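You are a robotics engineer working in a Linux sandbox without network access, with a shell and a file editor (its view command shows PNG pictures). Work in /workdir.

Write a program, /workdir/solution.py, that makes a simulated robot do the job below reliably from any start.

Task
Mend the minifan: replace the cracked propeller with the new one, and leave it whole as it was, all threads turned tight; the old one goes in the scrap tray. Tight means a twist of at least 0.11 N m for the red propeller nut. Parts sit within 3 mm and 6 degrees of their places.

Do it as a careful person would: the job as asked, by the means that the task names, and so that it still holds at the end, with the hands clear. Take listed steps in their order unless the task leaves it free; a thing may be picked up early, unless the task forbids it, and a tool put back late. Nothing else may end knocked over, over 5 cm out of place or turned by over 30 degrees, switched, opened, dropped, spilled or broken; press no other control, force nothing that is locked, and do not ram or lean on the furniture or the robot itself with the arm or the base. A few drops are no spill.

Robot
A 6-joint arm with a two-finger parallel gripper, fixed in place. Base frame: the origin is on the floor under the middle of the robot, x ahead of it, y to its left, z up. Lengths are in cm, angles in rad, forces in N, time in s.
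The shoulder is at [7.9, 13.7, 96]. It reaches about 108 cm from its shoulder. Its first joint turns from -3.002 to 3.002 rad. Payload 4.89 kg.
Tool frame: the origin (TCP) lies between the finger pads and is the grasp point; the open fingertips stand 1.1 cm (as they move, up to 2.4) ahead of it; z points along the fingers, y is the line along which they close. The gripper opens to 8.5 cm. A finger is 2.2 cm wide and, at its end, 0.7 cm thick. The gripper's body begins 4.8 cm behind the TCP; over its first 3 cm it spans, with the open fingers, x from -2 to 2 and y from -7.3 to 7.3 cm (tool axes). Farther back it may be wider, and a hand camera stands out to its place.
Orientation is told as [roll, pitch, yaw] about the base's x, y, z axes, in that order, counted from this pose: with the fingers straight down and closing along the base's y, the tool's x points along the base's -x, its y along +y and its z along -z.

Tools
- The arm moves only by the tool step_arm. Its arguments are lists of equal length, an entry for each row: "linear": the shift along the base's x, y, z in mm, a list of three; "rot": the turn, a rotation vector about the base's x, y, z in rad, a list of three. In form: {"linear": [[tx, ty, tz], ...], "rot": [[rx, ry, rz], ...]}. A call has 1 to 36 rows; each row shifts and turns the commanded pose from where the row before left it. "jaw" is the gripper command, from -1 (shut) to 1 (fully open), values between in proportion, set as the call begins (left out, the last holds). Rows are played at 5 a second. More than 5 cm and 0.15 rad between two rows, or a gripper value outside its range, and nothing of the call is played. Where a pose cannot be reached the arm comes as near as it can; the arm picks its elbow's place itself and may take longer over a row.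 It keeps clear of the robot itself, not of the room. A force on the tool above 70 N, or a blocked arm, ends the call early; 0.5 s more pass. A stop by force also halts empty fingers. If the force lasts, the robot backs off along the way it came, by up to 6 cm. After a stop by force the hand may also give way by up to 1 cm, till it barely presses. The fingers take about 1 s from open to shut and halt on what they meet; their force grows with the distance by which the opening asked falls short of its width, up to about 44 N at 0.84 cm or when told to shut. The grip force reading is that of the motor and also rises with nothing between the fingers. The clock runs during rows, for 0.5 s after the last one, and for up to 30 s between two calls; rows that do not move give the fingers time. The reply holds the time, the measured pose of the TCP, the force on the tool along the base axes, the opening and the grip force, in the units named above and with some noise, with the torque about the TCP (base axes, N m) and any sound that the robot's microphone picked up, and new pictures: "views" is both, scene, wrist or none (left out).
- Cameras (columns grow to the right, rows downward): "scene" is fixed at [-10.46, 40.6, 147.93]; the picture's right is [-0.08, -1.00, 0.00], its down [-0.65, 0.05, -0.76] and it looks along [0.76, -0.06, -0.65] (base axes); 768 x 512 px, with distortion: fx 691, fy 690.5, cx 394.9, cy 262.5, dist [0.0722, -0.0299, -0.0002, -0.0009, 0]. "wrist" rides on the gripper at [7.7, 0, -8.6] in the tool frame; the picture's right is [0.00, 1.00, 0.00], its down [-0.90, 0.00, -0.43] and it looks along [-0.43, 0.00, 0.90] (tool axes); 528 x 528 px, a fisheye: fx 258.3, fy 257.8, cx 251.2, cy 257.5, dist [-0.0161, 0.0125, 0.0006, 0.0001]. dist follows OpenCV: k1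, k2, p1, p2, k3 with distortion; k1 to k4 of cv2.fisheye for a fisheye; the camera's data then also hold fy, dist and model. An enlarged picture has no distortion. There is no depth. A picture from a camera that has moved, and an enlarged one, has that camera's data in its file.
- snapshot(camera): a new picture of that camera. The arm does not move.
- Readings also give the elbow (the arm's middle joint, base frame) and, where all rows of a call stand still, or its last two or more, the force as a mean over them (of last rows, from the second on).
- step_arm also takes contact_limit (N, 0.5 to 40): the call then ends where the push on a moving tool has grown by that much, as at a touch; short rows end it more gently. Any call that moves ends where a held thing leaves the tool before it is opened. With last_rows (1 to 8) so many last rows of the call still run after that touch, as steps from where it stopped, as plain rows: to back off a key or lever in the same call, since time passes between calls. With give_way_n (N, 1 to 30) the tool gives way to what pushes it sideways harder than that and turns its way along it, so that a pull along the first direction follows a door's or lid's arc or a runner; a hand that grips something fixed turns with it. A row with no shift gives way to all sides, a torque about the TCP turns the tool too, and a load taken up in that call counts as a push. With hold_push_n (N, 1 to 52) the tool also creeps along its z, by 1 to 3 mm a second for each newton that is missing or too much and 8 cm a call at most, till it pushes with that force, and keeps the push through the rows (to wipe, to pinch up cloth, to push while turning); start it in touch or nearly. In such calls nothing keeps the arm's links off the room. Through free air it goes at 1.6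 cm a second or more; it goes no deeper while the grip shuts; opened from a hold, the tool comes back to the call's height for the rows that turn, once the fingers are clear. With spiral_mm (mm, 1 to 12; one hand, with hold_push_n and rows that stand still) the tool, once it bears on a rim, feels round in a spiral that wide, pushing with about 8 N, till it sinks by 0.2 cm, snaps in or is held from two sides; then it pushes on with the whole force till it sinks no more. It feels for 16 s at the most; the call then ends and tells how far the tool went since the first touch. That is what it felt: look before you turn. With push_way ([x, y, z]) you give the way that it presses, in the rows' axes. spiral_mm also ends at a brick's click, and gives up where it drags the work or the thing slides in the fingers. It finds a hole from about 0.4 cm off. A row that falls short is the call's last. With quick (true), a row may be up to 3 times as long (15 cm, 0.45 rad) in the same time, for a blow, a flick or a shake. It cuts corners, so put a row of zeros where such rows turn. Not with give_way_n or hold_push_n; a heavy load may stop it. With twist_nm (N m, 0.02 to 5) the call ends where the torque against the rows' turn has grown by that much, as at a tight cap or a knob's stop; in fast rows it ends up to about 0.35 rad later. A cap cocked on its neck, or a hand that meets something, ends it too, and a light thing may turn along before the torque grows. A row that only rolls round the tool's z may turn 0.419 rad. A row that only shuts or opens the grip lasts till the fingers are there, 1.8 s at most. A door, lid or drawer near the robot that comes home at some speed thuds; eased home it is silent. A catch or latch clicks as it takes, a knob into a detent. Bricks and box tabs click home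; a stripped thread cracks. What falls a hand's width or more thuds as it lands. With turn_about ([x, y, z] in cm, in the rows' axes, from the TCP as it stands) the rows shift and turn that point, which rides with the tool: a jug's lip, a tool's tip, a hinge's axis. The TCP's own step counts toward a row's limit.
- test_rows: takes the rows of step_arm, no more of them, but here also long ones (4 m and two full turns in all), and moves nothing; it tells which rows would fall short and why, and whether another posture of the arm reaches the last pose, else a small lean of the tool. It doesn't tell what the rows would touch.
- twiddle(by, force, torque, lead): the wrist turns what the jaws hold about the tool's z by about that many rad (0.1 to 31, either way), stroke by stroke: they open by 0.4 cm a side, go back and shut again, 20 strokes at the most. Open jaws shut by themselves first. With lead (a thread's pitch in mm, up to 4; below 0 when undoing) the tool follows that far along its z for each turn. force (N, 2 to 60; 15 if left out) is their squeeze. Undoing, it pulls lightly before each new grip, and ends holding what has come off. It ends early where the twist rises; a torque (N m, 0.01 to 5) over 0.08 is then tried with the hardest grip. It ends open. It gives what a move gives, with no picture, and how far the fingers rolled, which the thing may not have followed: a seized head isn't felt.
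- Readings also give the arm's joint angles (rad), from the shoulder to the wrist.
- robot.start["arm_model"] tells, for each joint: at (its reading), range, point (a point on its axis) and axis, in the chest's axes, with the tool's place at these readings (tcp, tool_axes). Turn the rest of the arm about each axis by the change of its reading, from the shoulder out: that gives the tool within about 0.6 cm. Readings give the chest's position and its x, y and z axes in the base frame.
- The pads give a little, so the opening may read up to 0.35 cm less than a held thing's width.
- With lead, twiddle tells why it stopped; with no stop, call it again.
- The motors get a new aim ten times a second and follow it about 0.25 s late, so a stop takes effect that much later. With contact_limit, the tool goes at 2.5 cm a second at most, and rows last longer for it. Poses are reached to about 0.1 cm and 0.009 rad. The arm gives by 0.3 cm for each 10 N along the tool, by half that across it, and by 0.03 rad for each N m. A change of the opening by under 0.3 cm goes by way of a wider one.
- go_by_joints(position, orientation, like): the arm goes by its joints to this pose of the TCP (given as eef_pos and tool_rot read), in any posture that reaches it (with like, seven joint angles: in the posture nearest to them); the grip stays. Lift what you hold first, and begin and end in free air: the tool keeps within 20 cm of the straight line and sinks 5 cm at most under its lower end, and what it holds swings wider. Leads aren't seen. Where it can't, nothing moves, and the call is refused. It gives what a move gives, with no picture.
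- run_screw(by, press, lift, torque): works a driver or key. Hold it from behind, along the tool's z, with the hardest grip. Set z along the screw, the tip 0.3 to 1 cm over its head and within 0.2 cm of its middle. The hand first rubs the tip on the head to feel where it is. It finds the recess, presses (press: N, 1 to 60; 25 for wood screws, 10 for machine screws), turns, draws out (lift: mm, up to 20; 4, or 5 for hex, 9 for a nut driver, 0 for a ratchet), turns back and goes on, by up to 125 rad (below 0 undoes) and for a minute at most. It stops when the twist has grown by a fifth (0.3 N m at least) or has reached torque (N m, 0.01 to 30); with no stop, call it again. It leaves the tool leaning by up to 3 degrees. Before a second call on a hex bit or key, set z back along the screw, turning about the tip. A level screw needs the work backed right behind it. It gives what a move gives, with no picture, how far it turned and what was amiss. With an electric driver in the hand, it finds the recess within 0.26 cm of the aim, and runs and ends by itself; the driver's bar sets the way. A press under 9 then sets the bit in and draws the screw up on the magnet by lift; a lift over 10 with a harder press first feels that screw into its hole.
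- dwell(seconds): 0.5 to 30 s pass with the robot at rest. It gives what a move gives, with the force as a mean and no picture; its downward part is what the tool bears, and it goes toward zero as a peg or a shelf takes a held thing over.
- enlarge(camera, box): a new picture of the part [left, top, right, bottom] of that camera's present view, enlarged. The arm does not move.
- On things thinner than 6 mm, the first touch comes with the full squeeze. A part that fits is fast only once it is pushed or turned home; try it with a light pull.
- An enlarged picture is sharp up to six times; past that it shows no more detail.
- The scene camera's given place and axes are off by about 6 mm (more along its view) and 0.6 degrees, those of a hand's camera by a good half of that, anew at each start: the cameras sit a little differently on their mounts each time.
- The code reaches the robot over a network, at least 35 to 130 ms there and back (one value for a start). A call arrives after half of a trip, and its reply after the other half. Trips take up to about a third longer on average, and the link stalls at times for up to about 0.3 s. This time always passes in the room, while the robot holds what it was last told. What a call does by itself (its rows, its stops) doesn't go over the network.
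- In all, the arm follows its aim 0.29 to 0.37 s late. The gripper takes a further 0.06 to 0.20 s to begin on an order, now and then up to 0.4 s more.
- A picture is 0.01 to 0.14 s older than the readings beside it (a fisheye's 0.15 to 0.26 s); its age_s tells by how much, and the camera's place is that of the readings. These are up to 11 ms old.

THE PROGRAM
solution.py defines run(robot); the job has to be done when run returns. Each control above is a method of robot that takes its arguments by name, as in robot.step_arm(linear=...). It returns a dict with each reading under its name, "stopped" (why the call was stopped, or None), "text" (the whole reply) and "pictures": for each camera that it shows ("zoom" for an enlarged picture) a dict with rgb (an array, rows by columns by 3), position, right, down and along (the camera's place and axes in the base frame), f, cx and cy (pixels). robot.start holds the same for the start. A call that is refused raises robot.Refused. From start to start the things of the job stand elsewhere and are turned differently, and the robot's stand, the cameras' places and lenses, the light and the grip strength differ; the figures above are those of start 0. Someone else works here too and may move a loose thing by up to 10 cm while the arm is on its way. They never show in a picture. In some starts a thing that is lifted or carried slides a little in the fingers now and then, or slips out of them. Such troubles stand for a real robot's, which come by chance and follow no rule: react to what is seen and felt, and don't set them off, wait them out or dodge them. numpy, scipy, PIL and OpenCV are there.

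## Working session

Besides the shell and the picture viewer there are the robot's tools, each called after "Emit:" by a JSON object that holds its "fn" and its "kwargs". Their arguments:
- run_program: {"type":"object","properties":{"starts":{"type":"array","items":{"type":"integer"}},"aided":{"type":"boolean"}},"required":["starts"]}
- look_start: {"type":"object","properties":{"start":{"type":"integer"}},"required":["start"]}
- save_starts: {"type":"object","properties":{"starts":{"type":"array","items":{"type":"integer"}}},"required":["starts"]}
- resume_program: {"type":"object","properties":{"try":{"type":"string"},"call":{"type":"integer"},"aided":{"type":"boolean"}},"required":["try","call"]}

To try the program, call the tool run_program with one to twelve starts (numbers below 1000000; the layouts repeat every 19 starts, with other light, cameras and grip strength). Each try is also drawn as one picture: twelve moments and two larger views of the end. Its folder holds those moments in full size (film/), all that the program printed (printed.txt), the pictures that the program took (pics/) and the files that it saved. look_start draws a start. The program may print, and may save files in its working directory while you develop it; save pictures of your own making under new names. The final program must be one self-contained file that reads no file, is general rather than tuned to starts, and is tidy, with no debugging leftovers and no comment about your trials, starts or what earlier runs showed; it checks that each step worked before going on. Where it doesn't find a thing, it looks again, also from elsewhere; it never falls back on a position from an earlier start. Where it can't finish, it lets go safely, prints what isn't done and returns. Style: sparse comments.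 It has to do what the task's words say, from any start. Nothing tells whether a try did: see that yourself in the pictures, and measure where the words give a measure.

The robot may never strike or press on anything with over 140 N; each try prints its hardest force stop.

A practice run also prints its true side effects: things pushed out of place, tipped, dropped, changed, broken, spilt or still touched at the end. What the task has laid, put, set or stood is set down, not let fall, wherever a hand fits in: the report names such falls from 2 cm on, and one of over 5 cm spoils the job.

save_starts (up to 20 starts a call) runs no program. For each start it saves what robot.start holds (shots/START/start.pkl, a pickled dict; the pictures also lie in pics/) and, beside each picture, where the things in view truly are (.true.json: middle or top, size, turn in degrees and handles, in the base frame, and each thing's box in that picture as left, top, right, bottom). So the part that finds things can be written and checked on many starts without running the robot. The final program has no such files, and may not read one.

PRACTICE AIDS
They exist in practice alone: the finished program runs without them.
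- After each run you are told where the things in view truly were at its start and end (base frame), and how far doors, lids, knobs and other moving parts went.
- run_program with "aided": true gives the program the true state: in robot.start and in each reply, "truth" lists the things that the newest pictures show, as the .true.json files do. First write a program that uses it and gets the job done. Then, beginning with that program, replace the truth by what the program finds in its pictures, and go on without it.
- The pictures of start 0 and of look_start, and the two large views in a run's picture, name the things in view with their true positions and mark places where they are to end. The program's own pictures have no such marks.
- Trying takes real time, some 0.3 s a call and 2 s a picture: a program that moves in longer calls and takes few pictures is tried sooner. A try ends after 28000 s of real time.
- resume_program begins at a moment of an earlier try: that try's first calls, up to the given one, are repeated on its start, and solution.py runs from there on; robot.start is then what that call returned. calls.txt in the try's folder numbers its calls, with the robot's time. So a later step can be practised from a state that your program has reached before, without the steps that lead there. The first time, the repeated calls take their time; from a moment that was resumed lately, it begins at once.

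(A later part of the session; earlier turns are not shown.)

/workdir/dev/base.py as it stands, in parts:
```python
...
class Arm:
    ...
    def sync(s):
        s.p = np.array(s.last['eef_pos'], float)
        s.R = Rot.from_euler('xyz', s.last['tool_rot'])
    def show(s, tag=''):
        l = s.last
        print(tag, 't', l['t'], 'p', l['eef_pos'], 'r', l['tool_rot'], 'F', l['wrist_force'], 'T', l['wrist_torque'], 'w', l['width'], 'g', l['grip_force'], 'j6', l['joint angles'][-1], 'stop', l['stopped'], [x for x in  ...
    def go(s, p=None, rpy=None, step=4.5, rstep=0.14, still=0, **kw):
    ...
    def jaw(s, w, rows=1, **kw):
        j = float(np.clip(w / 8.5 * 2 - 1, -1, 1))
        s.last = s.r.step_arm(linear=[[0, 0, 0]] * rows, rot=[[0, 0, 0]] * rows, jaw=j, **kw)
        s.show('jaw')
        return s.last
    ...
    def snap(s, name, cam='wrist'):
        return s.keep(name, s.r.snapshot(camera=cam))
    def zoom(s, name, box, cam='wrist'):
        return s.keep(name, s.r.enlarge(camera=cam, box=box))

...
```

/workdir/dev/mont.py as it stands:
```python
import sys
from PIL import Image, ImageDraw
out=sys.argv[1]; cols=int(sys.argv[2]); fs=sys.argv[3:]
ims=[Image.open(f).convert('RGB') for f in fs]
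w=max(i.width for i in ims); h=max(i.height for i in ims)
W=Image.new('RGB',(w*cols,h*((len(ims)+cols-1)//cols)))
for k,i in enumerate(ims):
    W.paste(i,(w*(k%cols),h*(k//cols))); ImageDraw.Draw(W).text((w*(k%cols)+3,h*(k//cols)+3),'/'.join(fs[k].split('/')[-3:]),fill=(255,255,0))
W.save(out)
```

Emit:
{"fn": "resume_program", "kwargs": {"try": "003_start0", "call": 18, "aided": true}}

```text
start 0: the program ran to its end; ended at 53 s after 25 calls; force stops 0; side effects: desk nut is still touched; picture: runs/004_start0/film.png
truly, at the start (base frame, cm): new propeller middle [63.4, 45.7, 74.1], turned -34.0 degrees; red propeller nut middle [47.7, 60.5, 84.1], turned -45.0 degrees; small wire guard middle [47.7, 60.5, 85.0], turned -45.0 degrees; cracked propeller middle [47.6, 60.1, 81.9], turned -45.0 degrees; scrap tray top [73.9, 31.5, 73.3], turned -45.0 degrees
truly, at the end (base frame, cm): new propeller middle [63.4, 45.7, 74.1], turned -34.0 degrees; red propeller nut middle [47.7, 60.5, 84.1], turned -29.0 degrees; small wire guard middle [30.1, 75.3, 75.1], turned -45.0 degrees; cracked propeller middle [47.7, 60.1, 81.9], turned -45.0 degrees; scrap tray top [73.9, 31.5, 73.3], turned -45.0 degrees; desk minifan middle [47.7, 60.5, 78.4], turned -45.0 degrees; repair board middle [51.2, 54.1, 72.4], turned -45.0 degrees; steel parts dish middle [53.7, 77.8, 73.3], turned -45.0 degrees; spinner nut middle [48.0, 86.3, 73.3], turned -45.0 degrees; left table drawer middle [32.1, 75.7, 61.1], slid to 0.0 (shut 0.0, open 30.0); right table drawer middle [64.3, 43.5, 61.1], slid to 0.0 (shut 0.0, open 30.0); grease brush middle [34.2, 90.8, 72.4], turned -45.0 degrees; minifan leaflet middle [84.9, 51.7, 85.3], turned -45.0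 degrees; scrap tray middle [73.9, 31.5, 74.0], turned -45.0 degrees
truly, parts that move: left table drawer slides from 0 (shut) to 300 (open) mm: 0 at the start, 0 to 0 on the way, 0 at the end; right table drawer slides from 0 (shut) to 300 (open) mm: 0 at the start, 0 to 0 on the way, 0 at the end; rim ring clip turns from 0 (shut) to 80 (open) degrees: 80 at the start, 80 to 80 on the way, 80 at the end
1 j6 0.0 stop None ['mean force: [-0.24, -0.4, -0.22]', "joints allow a turn about the tool's z of: [2.967, -2.967]"]
jaw t 39.5 p [47.52, 60.4, 88.18] r [0.0, 0.0, 0.784] F [0.3, 0.4, -0.8] T [0.04, -0.01, 0.01] w 4.04 g 0.1 j6 0.0 stop None ['mean force: [0.04, -0.08, 0.06]', "joints allow a turn about the tool's z of: [2.967, -2.967]"]
go t 40.9 p [47.58, 60.33, 85.74] r [0.0, 0.0, 0.784] F [-0.3, -0.3, -0.2] T [0.01, 0.0, 0.01] w 4.04 g 0.1 j6 0.0 stop None ['mean force: [0.05, 0.23, -0.24]', "joints allow a turn about the tool's z of: [2.967, -2.967]"]
jaw t 43.3 p [47.56, 60.35, 85.74] r [0.002, 0.0, 0.785] F [-0.9, 0.9, 0.5] T [0.0, -0.02, 0.03] w 2.59 g 43.8 j6 -0.002 stop None ['mean force: [-0.28, 0.65, 0.04]', "joints allow a turn about the tool's z of: [2.967, -2.967]"]
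go t 45.3 p [47.58, 60.34, 85.75] r [0.0, 0.002, 0.835] F [-3.3, 0.0, -0.1] T [-0.07, -0.04, -0.14] w 2.59 g 43.1 j6 -0.051 stop None ['mean force: [-2.71, 0.07, 0.27]', "joints allow a turn about the tool's z of: [2.967, -2.967]"]
go t 46.9 p [47.58, 60.34, 85.75] r [-0.002, 0.002, 0.883] F [-0.3, -0.4, 0.1] T [-0.02, -0.01, -0.17] w 2.59 g 43.5 j6 -0.099 stop None ['mean force: [-0.45, 0.08, -0.24]', "joints allow a turn about the tool's z of: [3.142, -2.967]"]
go t 48.4 p [47.59, 60.34, 85.75] r [-0.005, 0.002, 0.932] F [-0.5, -3.6, 0.8] T [-0.03, -0.08, -0.1] w 2.59 g 43.4 j6 -0.147 stop None ['mean force: [-0.75, -3.3, 0.0]', "joints allow a turn about the tool's z of: [3.142, -2.793]"]
go t 50.0 p [47.59, 60.34, 85.75] r [-0.007, -0.002, 0.984] F [0.2, -2.4, 0.2] T [-0.17, -0.03, -0.04] w 2.59 g 44.0 j6 -0.199 stop None ['mean force: [-0.24, -2.94, 0.67]', "joints allow a turn about the tool's z of: [3.142, -2.793]"]
go t 51.5 p [47.61, 60.34, 85.75] r [-0.003, 0.0, 1.03] F [-0.3, -3.2, -0.4] T [-0.16, -0.17, -0.09] w 2.59 g 43.3 j6 -0.246 stop None ['mean force: [-0.65, -3.36, 0.43]', "joints allow a turn about the tool's z of: [3.316, -2.793]"]
go t 53.1 p [47.61, 60.34, 85.75] r [-0.005, -0.002, 1.082] F [0.3, -2.5, 0.0] T [-0.16, -0.05, -0.06] w 2.59 g 43.6 j6 -0.298 stop None ['mean force: [-0.45, -2.55, 0.57]', "joints allow a turn about the tool's z of: [3.316, -2.618]"]
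    new propeller [63.4, 45.7, 74.1] -34.0 0 [72.9, 75.3]
    red propeller nut [47.7, 60.5, 84.1] -29.0 0 [83.1, 85.0]
    small wire guard [30.1, 75.3, 75.1] -45.0 0 [72.9, 77.3]
    cracked propeller [47.7, 60.1, 81.9] -45.0 0 [80.7, 83.1]
    desk minifan [47.7, 60.5, 78.4] -45.0 0 [72.9, 84.0]
```

```bash
cd /workdir; sed -i "s/'chest axes')\])/'chest axes') and not x.startswith('joints allow')])/" dev/base.py; cut -c1-200 runs/004_start0/printed.txt | head -20; cd runs/004_start0/pics; python3 /workdir/dev/mont.py /tmp/a.png 3 *zoom.png $(ls *wrist.png | tail -2 | head -1)
```

```text
go t 23.1 p [47.67, 60.37, 94.1] r [0.0, 0.002, 0.784] F [-0.3, -1.9, -0.6] T [0.0, -0.01, 0.03] w 4.37 g 42.6 j6 0.0 stop None ["joints allow a turn about the tool's z of: [2.967, -2.967]"]
go t 25.1 p [29.95, 75.25, 94.03] r [0.0, 0.002, 0.784] F [0.1, 0.2, -1.2] T [-0.02, -0.03, -0.01] w 4.37 g 42.7 j6 0.309 stop None ["joints allow a turn about the tool's z of: [2.618, -3.316]"]
go t 26.8 p [30.03, 75.18, 79.4] r [0.0, 0.002, 0.784] F [-0.4, -0.4, -1.0] T [0.04, 0.0, -0.01] w 4.37 g 42.2 j6 0.307 stop None ["joints allow a turn about the tool's z of: [2.618, -3.316]"]
go t 29.3 p [30.01, 75.25, 78.33] r [0.0, 0.002, 0.784] F [0.2, -0.8, 1.1] T [0.06, 0.08, -0.01] w 4.37 g 42.6 j6 0.307 stop stopped in row 10: the force on the tool changed by as much as was asked; t
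jaw t 30.6 p [30.01, 75.25, 78.33] r [0.0, 0.002, 0.784] F [0.5, -0.1, 1.3] T [0.02, -0.01, -0.03] w 6.56 g 0.1 j6 0.307 stop None ['mean force: [-0.22, -0.17, 0.07]', "joints allow a turn about the t
go t 32.2 p [29.98, 75.36, 94.2] r [0.0, 0.0, 0.784] F [0.6, 0.1, -0.3] T [0.03, 0.0, 0.01] w 6.56 g 0.1 j6 0.309 stop None ["joints allow a turn about the tool's z of: [2.618, -3.316]"]
jaw t 33.5 p [29.99, 75.36, 94.18] r [0.0, 0.0, 0.784] F [-0.2, -0.7, 0.6] T [0.01, 0.04, -0.04] w 8.53 g 0.1 j6 0.309 stop None ['mean force: [-0.37, -0.38, -0.05]', "joints allow a turn about the to
go t 35.9 p [52.96, 65.77, 91.01] r [0.0, 0.0, 0.784] F [0.2, 1.3, -0.1] T [0.02, 0.01, -0.02] w 8.53 g 0.1 j6 0.0 stop None ['mean force: [0.83, 0.03, 0.06]', "joints allow a turn about the tool's z 
    new propeller [63.4, 45.7, 74.1] -34.0 0 [72.9, 75.3]
    red propeller nut [47.7, 60.5, 84.1] -45.0 0 [83.1, 85.0]
    small wire guard [30.1, 75.3, 75.1] -45.0 0 [72.9, 77.3]
    cracked propeller [47.6, 60.1, 81.9] -45.0 0 [80.7, 83.1]
    desk minifan [47.7, 60.5, 78.4] -45.0 0 [72.9, 84.0]
go t 37.7 p [47.66, 60.39, 88.17] r [0.0, 0.0, 0.784] F [-0.3, 0.1, 0.2] T [0.0, 0.01, -0.02] w 8.53 g 0.1 j6 0.0 stop None ['mean force: [-0.24, -0.4, -0.22]', "joints allow a turn about the tool's z
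jaw t 39.5 p [47.52, 60.4, 88.18] r [0.0, 0.0, 0.784] F [0.3, 0.4, -0.8] T [0.04, -0.01, 0.01] w 4.04 g 0.1 j6 0.0 stop None ['mean force: [0.04, -0.08, 0.06]', "joints allow a turn about the tool's z
go t 40.9 p [47.58, 60.33, 85.74] r [0.0, 0.0, 0.784] F [-0.3, -0.3, -0.2] T [0.01, 0.0, 0.01] w 4.04 g 0.1 j6 0.0 stop None ['mean force: [0.05, 0.23, -0.24]', "joints allow a turn about the tool's z
jaw t 43.3 p [47.56, 60.35, 85.74] r [0.002, 0.0, 0.785] F [-0.9, 0.9, 0.5] T [0.0, -0.02, 0.03] w 2.59 g 43.8 j6 -0.002 stop None ['mean force: [-0.28, 0.65, 0.04]', "joints allow a turn about the to
go t 45.3 p [47.58, 60.34, 85.75] r [0.0, 0.002, 0.835] F [-3.3, 0.0, -0.1] T [-0.07, -0.04, -0.14] w 2.59 g 43.1 j6 -0.051 stop None ['mean force: [-2.71, 0.07, 0.27]', "joints allow a turn about the
go t 46.9 p [47.58, 60.34, 85.75] r [-0.002, 0.002, 0.883] F [-0.3, -0.4, 0.1] T [-0.02, -0.01, -0.17] w 2.59 g 43.5 j6 -0.099 stop None ['mean force: [-0.45, 0.08, -0.24]', "joints allow a turn about
go t 48.4 p [47.59, 60.34, 85.75] r [-0.005, 0.002, 0.932] F [-0.5, -3.6, 0.8] T [-0.03, -0.08, -0.1] w 2.59 g 43.4 j6 -0.147 stop None ['mean force: [-0.75, -3.3, 0.0]', "joints allow a turn about th
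```

View /tmp/a.png

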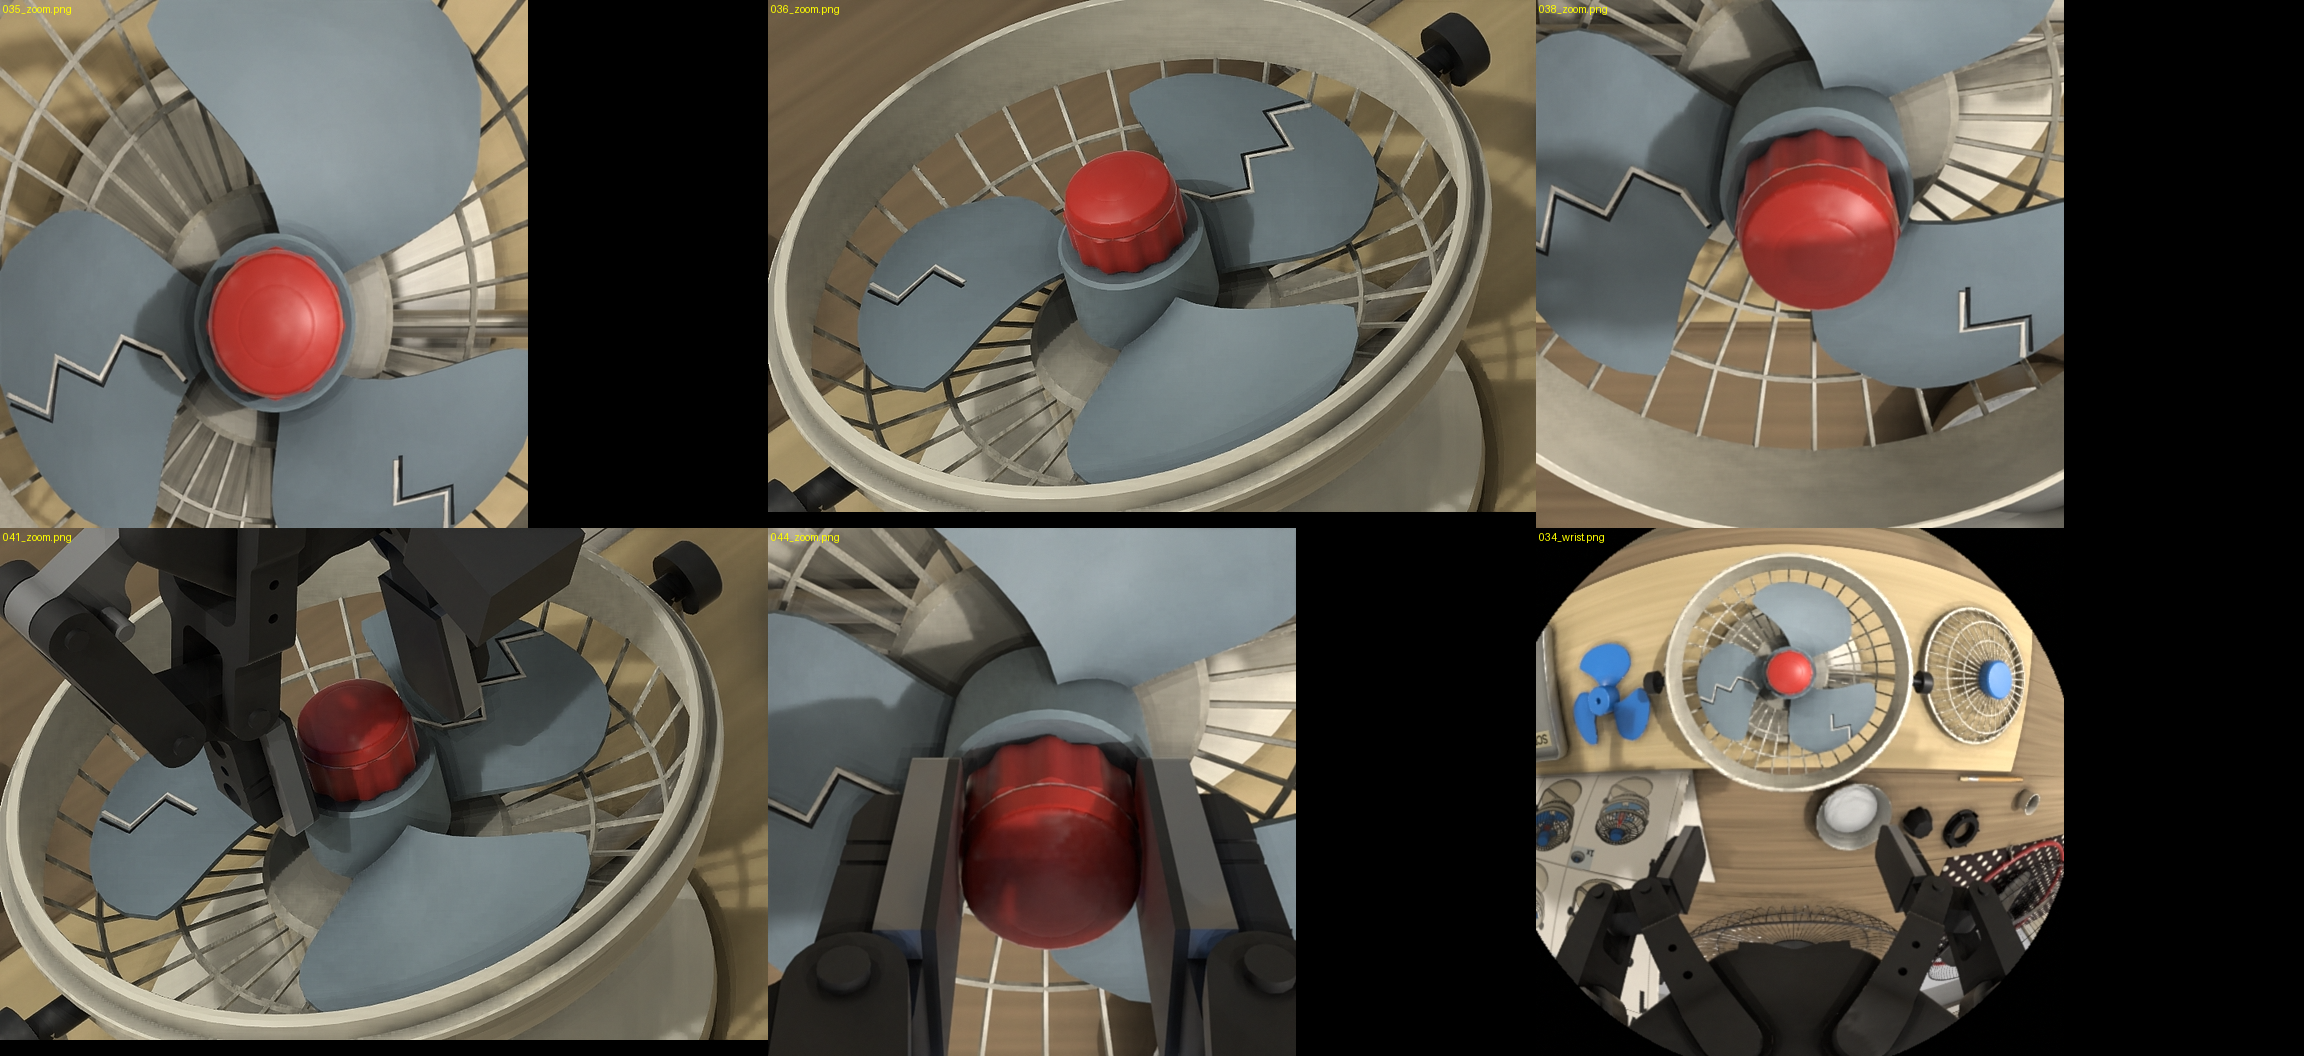

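```bash
cd /workdir/dev; cat >> base.py <<'EOF'
def tr(rep):
    for t in rep['truth']:
        if any(k in t['name'] for k in ('propeller', 'wire guard', 'desk minifan')):
            print('   ', t['name'], t.get('centre'), t.get('yaw'), t.get('tilt'), t.get('foot_top_z'))
U = np.array([1, -1, 0]) / 2 ** .5; V = np.array([1, 1, 0]) / 2 ** .5; Z = np.array([0, 0, 1.])
EOF
cat > e4.py <<'EOF'
def run(robot):
    a = Arm(robot)
    g = np.array([47.7, 60.5, 0])
    y = np.pi / 4
    for i in range(8):
        a.last = robot.twiddle(by=-6.28, force=25, lead=-1.0)
        a.sync(); a.show('tw')
        tr(a.zoom('z%d' % i, [180, 220, 320, 360]))
        if a.last['grip_force'] > 5: break
EOF
cat base.py e4.py > ../solution.py; cat ../runs/004_start0/calls.txt | tail -3
```

```text
41 51.5 s step_arm
42 53.1 s step_arm
43 53.2 s snapshot
```

Emit:
{"fn": "resume_program", "kwargs": {"try": "004_start0", "call": 43, "aided": true}}

```text
start 0: the program ran to its end; ended at 292 s after 12 calls; force stops 0; side effects: desk nut is still touched; picture: runs/005_start0/film.png
truly, at the start (base frame, cm): new propeller middle [63.4, 45.7, 74.1], turned -34.0 degrees; red propeller nut middle [47.7, 60.5, 84.1], turned -45.0 degrees; small wire guard middle [47.7, 60.5, 85.0], turned -45.0 degrees; cracked propeller middle [47.6, 60.1, 81.9], turned -45.0 degrees; scrap tray top [73.9, 31.5, 73.3], turned -45.0 degrees
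truly, at the end (base frame, cm): new propeller middle [63.4, 45.7, 74.1], turned -34.0 degrees; red propeller nut middle [47.7, 60.5, 85.2], turned -39.0 degrees; small wire guard middle [30.1, 75.3, 75.1], turned -45.0 degrees; cracked propeller middle [47.6, 60.1, 81.9], turned -45.0 degrees; scrap tray top [73.9, 31.5, 73.3], turned -45.0 degrees; desk minifan middle [47.7, 60.5, 78.4], turned -45.0 degrees; repair board middle [51.2, 54.1, 72.4], turned -45.0 degrees; steel parts dish middle [53.7, 77.8, 73.3], turned -45.0 degrees; spinner nut middle [48.0, 86.3, 73.3], turned -45.0 degrees; left table drawer middle [32.1, 75.7, 61.1], slid to 0.0 (shut 0.0, open 30.0); right table drawer middle [64.3, 43.5, 61.1], slid to 0.0 (shut 0.0, open 30.0); grease brush middle [34.2, 90.8, 72.4], turned -45.0 degrees; minifan leaflet middle [84.9, 51.7, 85.3], turned -45.0 degrees; scrap tray middle [73.9, 31.5, 74.0], turned -45.0 degrees
truly, parts that move: left table drawer slides from 0 (shut) to 300 (open) mm: 0 at the start, 0 to 0 on the way, 0 at the end; right table drawer slides from 0 (shut) to 300 (open) mm: 0 at the start, 0 to 0 on the way, 0 at the end; rim ring clip turns from 0 (shut) to 80 (open) degrees: 80 at the start, 80 to 80 on the way, 80 at the end
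g 0.0 j6 -0.297 stop None ['mean force: [-0.13, 0.05, 0.03]', 'fingers rolled: -6.283', 'strokes: 4']
    new propeller [63.4, 45.7, 74.1] -34.0 0 [72.9, 75.3]
    red propeller nut [47.7, 60.5, 84.3] -30.0 0 [83.3, 85.2]
    small wire guard [30.1, 75.3, 75.1] -45.0 0 [72.9, 77.3]
    cracked propeller [47.6, 60.1, 81.9] -45.0 0 [80.7, 83.1]
    desk minifan [47.7, 60.5, 78.4] -45.0 0 [72.9, 84.0]
tw t 173.3 p [47.72, 60.52, 86.16] r [0.01, -0.009, 1.079] F [1.3, -0.7, -0.3] T [-0.03, 0.0, 0.03] w 3.87 g 0.1 j6 -0.298 stop None ['mean force: [0.0, 0.14, -0.08]', 'fingers rolled: -6.283', 'strokes: 4']
    new propeller [63.4, 45.7, 74.1] -34.0 0 [72.9, 75.3]
    red propeller nut [47.7, 60.5, 84.4] -31.0 0 [83.4, 85.3]
    small wire guard [30.1, 75.3, 75.1] -45.0 0 [72.9, 77.3]
    cracked propeller [47.6, 60.1, 81.9] -45.0 0 [80.7, 83.1]
    desk minifan [47.7, 60.5, 78.4] -45.0 0 [72.9, 84.0]
tw t 213.6 p [47.76, 60.53, 86.24] r [0.021, -0.009, 1.065] F [-1.3, -1.4, -0.2] T [0.01, -0.01, 0.0] w 3.87 g 0.0 j6 -0.29 stop None ['mean force: [0.02, -0.17, -0.2]', 'fingers rolled: -6.283', 'strokes: 4']
    new propeller [63.4, 45.7, 74.1] -34.0 0 [72.9, 75.3]
    red propeller nut [47.7, 60.5, 84.5] -33.0 0 [83.5, 85.4]
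    small wire guard [30.1, 75.3, 75.1] -45.0 0 [72.9, 77.3]
    cracked propeller [47.6, 60.1, 81.9] -45.0 0 [80.7, 83.1]
    desk minifan [47.7, 60.5, 78.4] -45.0 0 [72.9, 84.0]
tw t 253.3 p [47.75, 60.5, 86.32] r [0.026, -0.007, 1.063] F [0.0, 0.0, 0.4] T [0.01, 0.03, 0.02] w 3.87 g 0.0 j6 -0.288 stop None ['mean force: [-0.11, 0.19, 0.07]', 'fingers rolled: -6.283', 'strokes: 4']
    new propeller [63.4, 45.7, 74.1] -34.0 0 [72.9, 75.3]
    red propeller nut [47.7, 60.5, 84.6] -36.0 0 [83.6, 85.5]
    small wire guard [30.1, 75.3, 75.1] -45.0 0 [72.9, 77.3]
    cracked propeller [47.6, 60.1, 81.9] -45.0 0 [80.7, 83.1]
    desk minifan [47.7, 60.5, 78.4] -45.0 0 [72.9, 84.0]
tw t 291.6 p [47.69, 60.43, 86.93] r [0.028, -0.003, 1.059] F [-0.1, -0.2, 0.7] T [0.03, 0.0, -0.05] w 2.57 g 43.9 j6 -0.286 stop it has come off its thread and is still held ['fingers rolled: -6.283', 'strokes: 4', 'stopped: it has come off its thread and is still held']
    new propeller [63.4, 45.7, 74.1] -34.0 0 [72.9, 75.3]
    red propeller nut [47.7, 60.5, 85.2] -39.0 0 [84.2, 86.1]
    small wire guard [30.1, 75.3, 75.1] -45.0 0 [72.9, 77.3]
    cracked propeller [47.6, 60.1, 81.9] -45.0 0 [80.7, 83.1]
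    desk minifan [47.7, 60.5, 78.4] -45.0 0 [72.9, 84.0]
```

```bash
cd /workdir/dev; grep '^tw' ../runs/005_start0/printed.txt | cut -c1-250; cat > e5.py <<'EOF'
def run(robot):
    a = Arm(robot)
    g = np.array([47.7, 60.5, 0])
    y = np.pi / 4
    a.go(a.p + Z * 2, still=1)
    a.zoom('s0', [150, 320, 220, 390], 'scene')
    a.go(g + Z * 92, [0, 0, y])
    a.zoom('w0', [180, 220, 320, 360])
    q = g - 12 * U - 10 * V
    a.go(q + Z * 92)
    a.go(q + Z * 77.0)
    a.go(q + Z * 75.0, step=0.2, contact_limit=3)
    a.jaw(4)
    a.go(q + Z * 92)
    a.jaw(8.5)
    a.go(g + Z * 87 + 7.7 * V, still=2)
    tr(a.zoom('w1z', [210, 100, 298, 188]))
    a.zoom('s1', [150, 320, 220, 390], 'scene')
    a.go(g + Z * 86, still=2)
    a.zoom('w2z', [210, 260, 298, 348])
    a.jaw(4.5)
    a.go(g + Z * 84.4, still=2)
    a.zoom('s2', [140, 310, 240, 410], 'scene')
    a.jaw(0, rows=5)
    a.zoom('w3z', [180, 220, 320, 360])
    for i in range(5):
        a.go(a.p + Z * 0.3, still=2, contact_limit=15)
    a.go(g + Z * 92)
    tr(a.zoom('s3', [150, 320, 220, 390], 'scene'))
    q = np.array([73.9, 31.5, 0])
    a.go(q + Z * 92)
    a.go(q + Z * 78.5)
    a.go(q + Z * 75.0, step=0.2, contact_limit=3)
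    a.jaw(4.5)
    a.go(q + Z * 92)
    tr(a.snap('w4'))
    a.jaw(8.5)
    a.go(g + Z * 92 + 7.7 * V, still=2)
    a.go(g + Z * 87 + 7.7 * V, still=2)
    tr(a.zoom('w5z', [210, 100, 298, 188]))
    a.go(g + Z * 86, still=2)
    a.zoom('w6z', [210, 260, 298, 348])
    a.zoom('s4', [150, 320, 220, 390], 'scene')
EOF
cat base.py e5.py > ../solution.py; cat ../runs/005_start0/calls.txt | tail -3
```

```text
tw t 92.4 p [47.69, 60.47, 85.92] r [0.0, -0.004, 1.082] F [-0.1, -0.2, 0.9] T [0.02, 0.0, -0.02] w 3.87 g 0.0 j6 -0.298 stop None ['mean force: [0.01, 0.05, 0.17]', 'fingers rolled: -6.283', 'strokes: 4']
tw t 132.2 p [47.73, 60.52, 86.09] r [0.009, -0.011, 1.077] F [0.7, -0.1, -0.2] T [0.0, -0.03, 0.0] w 3.87 g 0.0 j6 -0.297 stop None ['mean force: [-0.13, 0.05, 0.03]', 'fingers rolled: -6.283', 'strokes: 4']
tw t 173.3 p [47.72, 60.52, 86.16] r [0.01, -0.009, 1.079] F [1.3, -0.7, -0.3] T [-0.03, 0.0, 0.03] w 3.87 g 0.1 j6 -0.298 stop None ['mean force: [0.0, 0.14, -0.08]', 'fingers rolled: -6.283', 'strokes: 4']
tw t 213.6 p [47.76, 60.53, 86.24] r [0.021, -0.009, 1.065] F [-1.3, -1.4, -0.2] T [0.01, -0.01, 0.0] w 3.87 g 0.0 j6 -0.29 stop None ['mean force: [0.02, -0.17, -0.2]', 'fingers rolled: -6.283', 'strokes: 4']
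tw t 253.3 p [47.75, 60.5, 86.32] r [0.026, -0.007, 1.063] F [0.0, 0.0, 0.4] T [0.01, 0.03, 0.02] w 3.87 g 0.0 j6 -0.288 stop None ['mean force: [-0.11, 0.19, 0.07]', 'fingers rolled: -6.283', 'strokes: 4']
tw t 291.6 p [47.69, 60.43, 86.93] r [0.028, -0.003, 1.059] F [-0.1, -0.2, 0.7] T [0.03, 0.0, -0.05] w 2.57 g 43.9 j6 -0.286 stop it has come off its thread and is still held ['fingers rolled: -6.283', 'strokes: 4', 'stopped: it has come off its thre
53 253.3 s enlarge
54 291.6 s twiddle
55 291.7 s enlarge
```

Emit:
{"fn": "resume_program", "kwargs": {"try": "005_start0", "call": 55, "aided": true}}

```text
start 0: the program ran to its end; ended at 339 s after 40 calls; force stops 0; side effects: none; picture: runs/006_start0/film.png
truly, at the start (base frame, cm): new propeller middle [63.4, 45.7, 74.1], turned -34.0 degrees; red propeller nut middle [47.7, 60.5, 84.1], turned -45.0 degrees; small wire guard middle [47.7, 60.5, 85.0], turned -45.0 degrees; cracked propeller middle [47.6, 60.1, 81.9], turned -45.0 degrees; scrap tray top [73.9, 31.5, 73.3], turned -45.0 degrees
truly, at the end (base frame, cm): new propeller middle [63.4, 45.7, 74.1], turned -34.0 degrees; red propeller nut middle [32.2, 61.8, 73.8], turned -55.0 degrees; small wire guard middle [30.1, 75.3, 75.1], turned -45.0 degrees; cracked propeller middle [73.7, 31.1, 74.5], turned -44.0 degrees; scrap tray top [73.9, 31.5, 73.3], turned -45.0 degrees; desk minifan middle [47.7, 60.5, 78.4], turned -45.0 degrees; repair board middle [51.2, 54.1, 72.4], turned -45.0 degrees; steel parts dish middle [53.7, 77.8, 73.3], turned -45.0 degrees; spinner nut middle [48.0, 86.3, 73.3], turned -45.0 degrees; left table drawer middle [32.1, 75.7, 61.1], slid to 0.0 (shut 0.0, open 30.0);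 right table drawer middle [64.3, 43.5, 61.1], slid to 0.0 (shut 0.0, open 30.0); grease brush middle [34.2, 90.8, 72.4], turned -45.0 degrees; guard nut middle [43.1, 94.1, 72.8], turned -45.0 degrees; minifan leaflet middle [84.9, 51.7, 85.3], turned -45.0 degrees; scrap tray middle [73.9, 31.5, 74.0], turned -45.0 degrees
truly, parts that move: left table drawer slides from 0 (shut) to 300 (open) mm: 0 at the start, 0 to 0 on the way, 0 at the end; right table drawer slides from 0 (shut) to 300 (open) mm: 0 at the start, 0 to 0 on the way, 0 at the end
propeller nut [32.2, 61.8, 73.8] -55.0 0 [72.9, 74.8]
    small wire guard [30.1, 75.3, 75.1] -45.0 0 [72.9, 77.3]
    cracked propeller [47.6, 60.0, 89.2] -44.0 0 [88.0, 90.4]
    desk minifan [47.7, 60.5, 78.4] -45.0 0 [72.9, 84.0]
go t 324.1 p [73.92, 31.55, 91.94] r [0.002, 0.0, 0.785] F [0.5, -0.3, 0.2] T [0.04, -0.01, 0.01] w 3.4 g 44.0 j6 -0.531 stop None []
go t 325.4 p [73.77, 31.6, 78.51] r [0.0, -0.002, 0.785] F [0.5, 0.1, -0.9] T [0.02, 0.01, -0.02] w 3.4 g 43.5 j6 -0.529 stop None []
go t 327.9 p [73.87, 31.61, 77.17] r [0.0, -0.002, 0.785] F [0.0, 0.3, -0.2] T [0.03, 0.01, 0.0] w 3.4 g 43.6 j6 -0.529 stop stopped in row 9: the force on the tool changed by as much as was asked; the commanded pose now lies on the row's line, as far along as the tool got ["stopped in row 9: the force on the tool changed by as much as was asked; the commanded pose now lies on the row's line, as far along as the tool got"]
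jaw t 329.2 p [73.87, 31.61, 77.17] r [0.0, -0.002, 0.785] F [1.3, 0.3, 0.4] T [0.04, 0.02, 0.04] w 4.48 g 0.0 j6 -0.529 stop None ['mean force: [-0.05, 0.18, 0.0]']
go t 330.8 p [73.97, 31.58, 92.07] r [0.0, -0.002, 0.785] F [0.0, -1.3, 0.3] T [0.02, -0.01, 0.0] w 4.48 g 0.1 j6 -0.531 stop None []
    new propeller [63.4, 45.7, 74.1] -34.0 0 [72.9, 75.3]
    red propeller nut [32.2, 61.8, 73.8] -55.0 0 [72.9, 74.8]
    small wire guard [30.1, 75.3, 75.1] -45.0 0 [72.9, 77.3]
    cracked propeller [73.7, 31.1, 74.5] -44.0 0 [73.3, 75.7]
    desk minifan [47.7, 60.5, 78.4] -45.0 0 [72.9, 84.0]
jaw t 332.4 p [73.98, 31.57, 92.07] r [0.0, -0.002, 0.785] F [0.0, -0.3, -0.8] T [0.01, 0.04, 0.03] w 8.48 g 0.1 j6 -0.531 stop None ['mean force: [0.22, -0.09, 0.03]']
go t 335.3 p [53.01, 65.92, 91.94] r [0.0, -0.002, 0.785] F [-0.2, 0.1, 0.1] T [-0.02, -0.02, -0.02] w 8.48 g 0.0 j6 0.0 stop None ['mean force: [-0.27, 0.99, 0.36]']
go t 336.9 p [53.19, 65.9, 86.93] r [0.0, -0.002, 0.785] F [-0.9, 0.2, 0.6] T [-0.02, -0.01, 0.0] w 8.48 g 0.0 j6 -0.002 stop None ['mean force: [0.01, 0.18, -0.2]']
    new propeller [63.4, 45.7, 74.1] -34.0 0 [72.9, 75.3]
    red propeller nut [32.2, 61.8, 73.8] -55.0 0 [72.9, 74.8]
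    small wire guard [30.1, 75.3, 75.1] -45.0 0 [72.9, 77.3]
    cracked propeller [73.7, 31.1, 74.5] -44.0 0 [73.3, 75.7]
    desk minifan [47.7, 60.5, 78.4] -45.0 0 [72.9, 84.0]
go t 338.5 p [47.67, 60.55, 85.92] r [0.0, -0.002, 0.785] F [0.2, -0.2, -0.2] T [0.01, 0.02, -0.01] w 8.48 g 0.1 j6 -0.002 stop None ['mean force: [-0.2, -0.3, -0.38]']
```

```bash
cd /workdir; cut -c1-170 runs/006_start0/printed.txt | head -32; cd runs/006_start0/pics; python3 /workdir/dev/mont.py /tmp/a.png 3 $(ls *zoom.png | head -6);  python3 /workdir/dev/mont.py /tmp/b.png 3 $(ls *zoom.png | tail -5) $(ls *wrist.png | tail -1)
```

```text
go t 292.9 p [47.69, 60.42, 88.94] r [0.028, -0.003, 1.059] F [-0.3, -1.8, 0.0] T [0.0, -0.01, 0.03] w 2.53 g 43.9 j6 -0.286 stop None []
go t 294.1 p [47.65, 60.44, 92.04] r [0.0, -0.002, 0.785] F [-0.2, -0.2, -0.3] T [0.01, -0.01, -0.01] w 2.53 g 43.5 j6 -0.002 stop None []
go t 295.7 p [31.98, 61.82, 92.17] r [0.0, -0.002, 0.785] F [-0.1, -0.6, 0.0] T [0.01, -0.01, 0.0] w 2.53 g 44.1 j6 0.187 stop None []
go t 297.3 p [32.04, 61.72, 77.09] r [0.0, -0.002, 0.785] F [-0.1, 0.5, -0.3] T [0.05, -0.03, -0.01] w 2.53 g 43.8 j6 0.185 stop None []
go t 299.7 p [32.15, 61.8, 75.61] r [0.0, 0.0, 0.785] F [0.4, 0.1, 0.9] T [0.02, -0.02, 0.03] w 2.53 g 43.9 j6 0.183 stop stopped in row 9: the force on the tool changed 
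jaw t 301.0 p [32.15, 61.8, 75.61] r [0.0, 0.0, 0.785] F [-0.2, 0.0, -0.2] T [-0.05, -0.01, 0.01] w 4.07 g 0.2 j6 0.183 stop None ['mean force: [-0.18, 0.18, -0.31]']
go t 302.6 p [32.19, 62.1, 91.97] r [0.0, -0.002, 0.785] F [0.0, 0.0, 0.4] T [0.06, -0.01, 0.03] w 4.07 g 0.1 j6 0.187 stop None []
jaw t 304.1 p [32.21, 62.09, 91.98] r [0.0, 0.0, 0.785] F [-0.5, -0.4, -0.5] T [-0.02, 0.03, 0.01] w 8.53 g 0.1 j6 0.187 stop None ['mean force: [0.0, 0.0, 0.1]']
go t 306.3 p [53.13, 66.07, 86.97] r [0.0, 0.0, 0.785] F [-0.3, 0.1, 0.2] T [0.0, 0.01, -0.02] w 8.53 g 0.1 j6 0.0 stop None ['mean force: [0.81, 0.41, 0.22]']
    new propeller [63.4, 45.7, 74.1] -34.0 0 [72.9, 75.3]
    red propeller nut [32.2, 61.8, 73.8] -55.0 0 [72.9, 74.8]
    small wire guard [30.1, 75.3, 75.1] -45.0 0 [72.9, 77.3]
    cracked propeller [47.6, 60.1, 81.9] -45.0 0 [80.7, 83.1]
    desk minifan [47.7, 60.5, 78.4] -45.0 0 [72.9, 84.0]
go t 308.0 p [47.77, 60.68, 86.12] r [0.0, -0.002, 0.785] F [0.3, 0.4, -0.8] T [0.04, -0.01, 0.01] w 8.53 g 0.0 j6 0.0 stop None ['mean force: [-0.36, -0.66, -0.11]']
jaw t 309.6 p [47.77, 60.69, 86.12] r [0.0, 0.0, 0.785] F [-0.1, 0.3, 0.0] T [0.0, 0.0, 0.02] w 4.52 g 0.0 j6 0.0 stop None ['mean force: [0.07, 0.16, 0.05]']
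go t 311.0 p [47.7, 60.71, 84.55] r [0.0, 0.0, 0.785] F [1.4, 0.4, -0.6] T [-0.01, 0.0, 0.0] w 4.52 g 0.0 j6 0.0 stop None ['mean force: [-0.04, -0.2, -0.17]']
jaw t 313.4 p [47.75, 60.66, 84.58] r [-0.002, -0.002, 0.785] F [1.2, -1.2, 1.0] T [-0.07, -0.01, 0.0] w 3.4 g 43.6 j6 0.0 stop None ['mean force: [1.5, -1.56, 0.46]']
go t 314.9 p [47.75, 60.64, 84.77] r [0.0, 0.0, 0.785] F [0.5, -0.5, -1.3] T [-0.04, 0.01, 0.01] w 3.4 g 43.8 j6 0.0 stop None ['mean force: [0.57, -0.58, -0.37]']
go t 316.2 p [47.74, 60.64, 85.05] r [0.0, 0.0, 0.785] F [0.0, -0.6, -0.4] T [-0.02, 0.03, 0.01] w 3.4 g 43.6 j6 0.0 stop None ['mean force: [-0.14, -0.35, -0.48]']
go t 317.6 p [47.72, 60.64, 85.36] r [-0.002, -0.002, 0.785] F [2.7, -0.9, -0.9] T [-0.03, -0.05, 0.01] w 3.4 g 43.5 j6 0.0 stop None ['mean force: [1.93, -0.74, -0.52]']
go t 318.9 p [47.75, 60.64, 85.66] r [0.0, -0.002, 0.785] F [-0.3, -0.6, -0.7] T [-0.03, 0.0, 0.02] w 3.4 g 43.5 j6 0.0 stop None ['mean force: [1.09, -0.36, -0.48]']
go t 320.3 p [47.71, 60.63, 85.92] r [-0.002, -0.003, 0.785] F [2.5, 0.0, -0.8] T [-0.03, -0.11, -0.03] w 3.4 g 43.7 j6 0.0 stop None ['mean force: [2.62, -0.55, -1.24]']
go t 321.4 p [47.74, 60.48, 91.86] r [0.0, -0.002, 0.785] F [0.9, 0.5, 0.0] T [0.02, 0.01, -0.01] w 3.4 g 43.7 j6 -0.002 stop None []
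    new propeller [63.4, 45.7, 74.1] -34.0 0 [72.9, 75.3]
    red propeller nut [32.2, 61.8, 73.8] -55.0 0 [72.9, 74.8]
    small wire guard [30.1, 75.3, 75.1] -45.0 0 [72.9, 77.3]
    cracked propeller [47.6, 60.0, 89.2] -44.0 0 [88.0, 90.4]
    desk minifan [47.7, 60.5, 78.4] -45.0 0 [72.9, 84.0]
go t 324.1 p [73.92, 31.55, 91.94] r [0.002, 0.0, 0.785] F [0.5, -0.3, 0.2] T [0.04, -0.01, 0.01] w 3.4 g 44.0 j6 -0.531 stop None []
go t 325.4 p [73.77, 31.6, 78.51] r [0.0, -0.002, 0.785] F [0.5, 0.1, -0.9] T [0.02, 0.01, -0.02] w 3.4 g 43.5 j6 -0.529 stop None []
go t 327.9 p [73.87, 31.61, 77.17] r [0.0, -0.002, 0.785] F [0.0, 0.3, -0.2] T [0.03, 0.01, 0.0] w 3.4 g 43.6 j6 -0.529 stop stopped in row 9: the force on the tool chang
```

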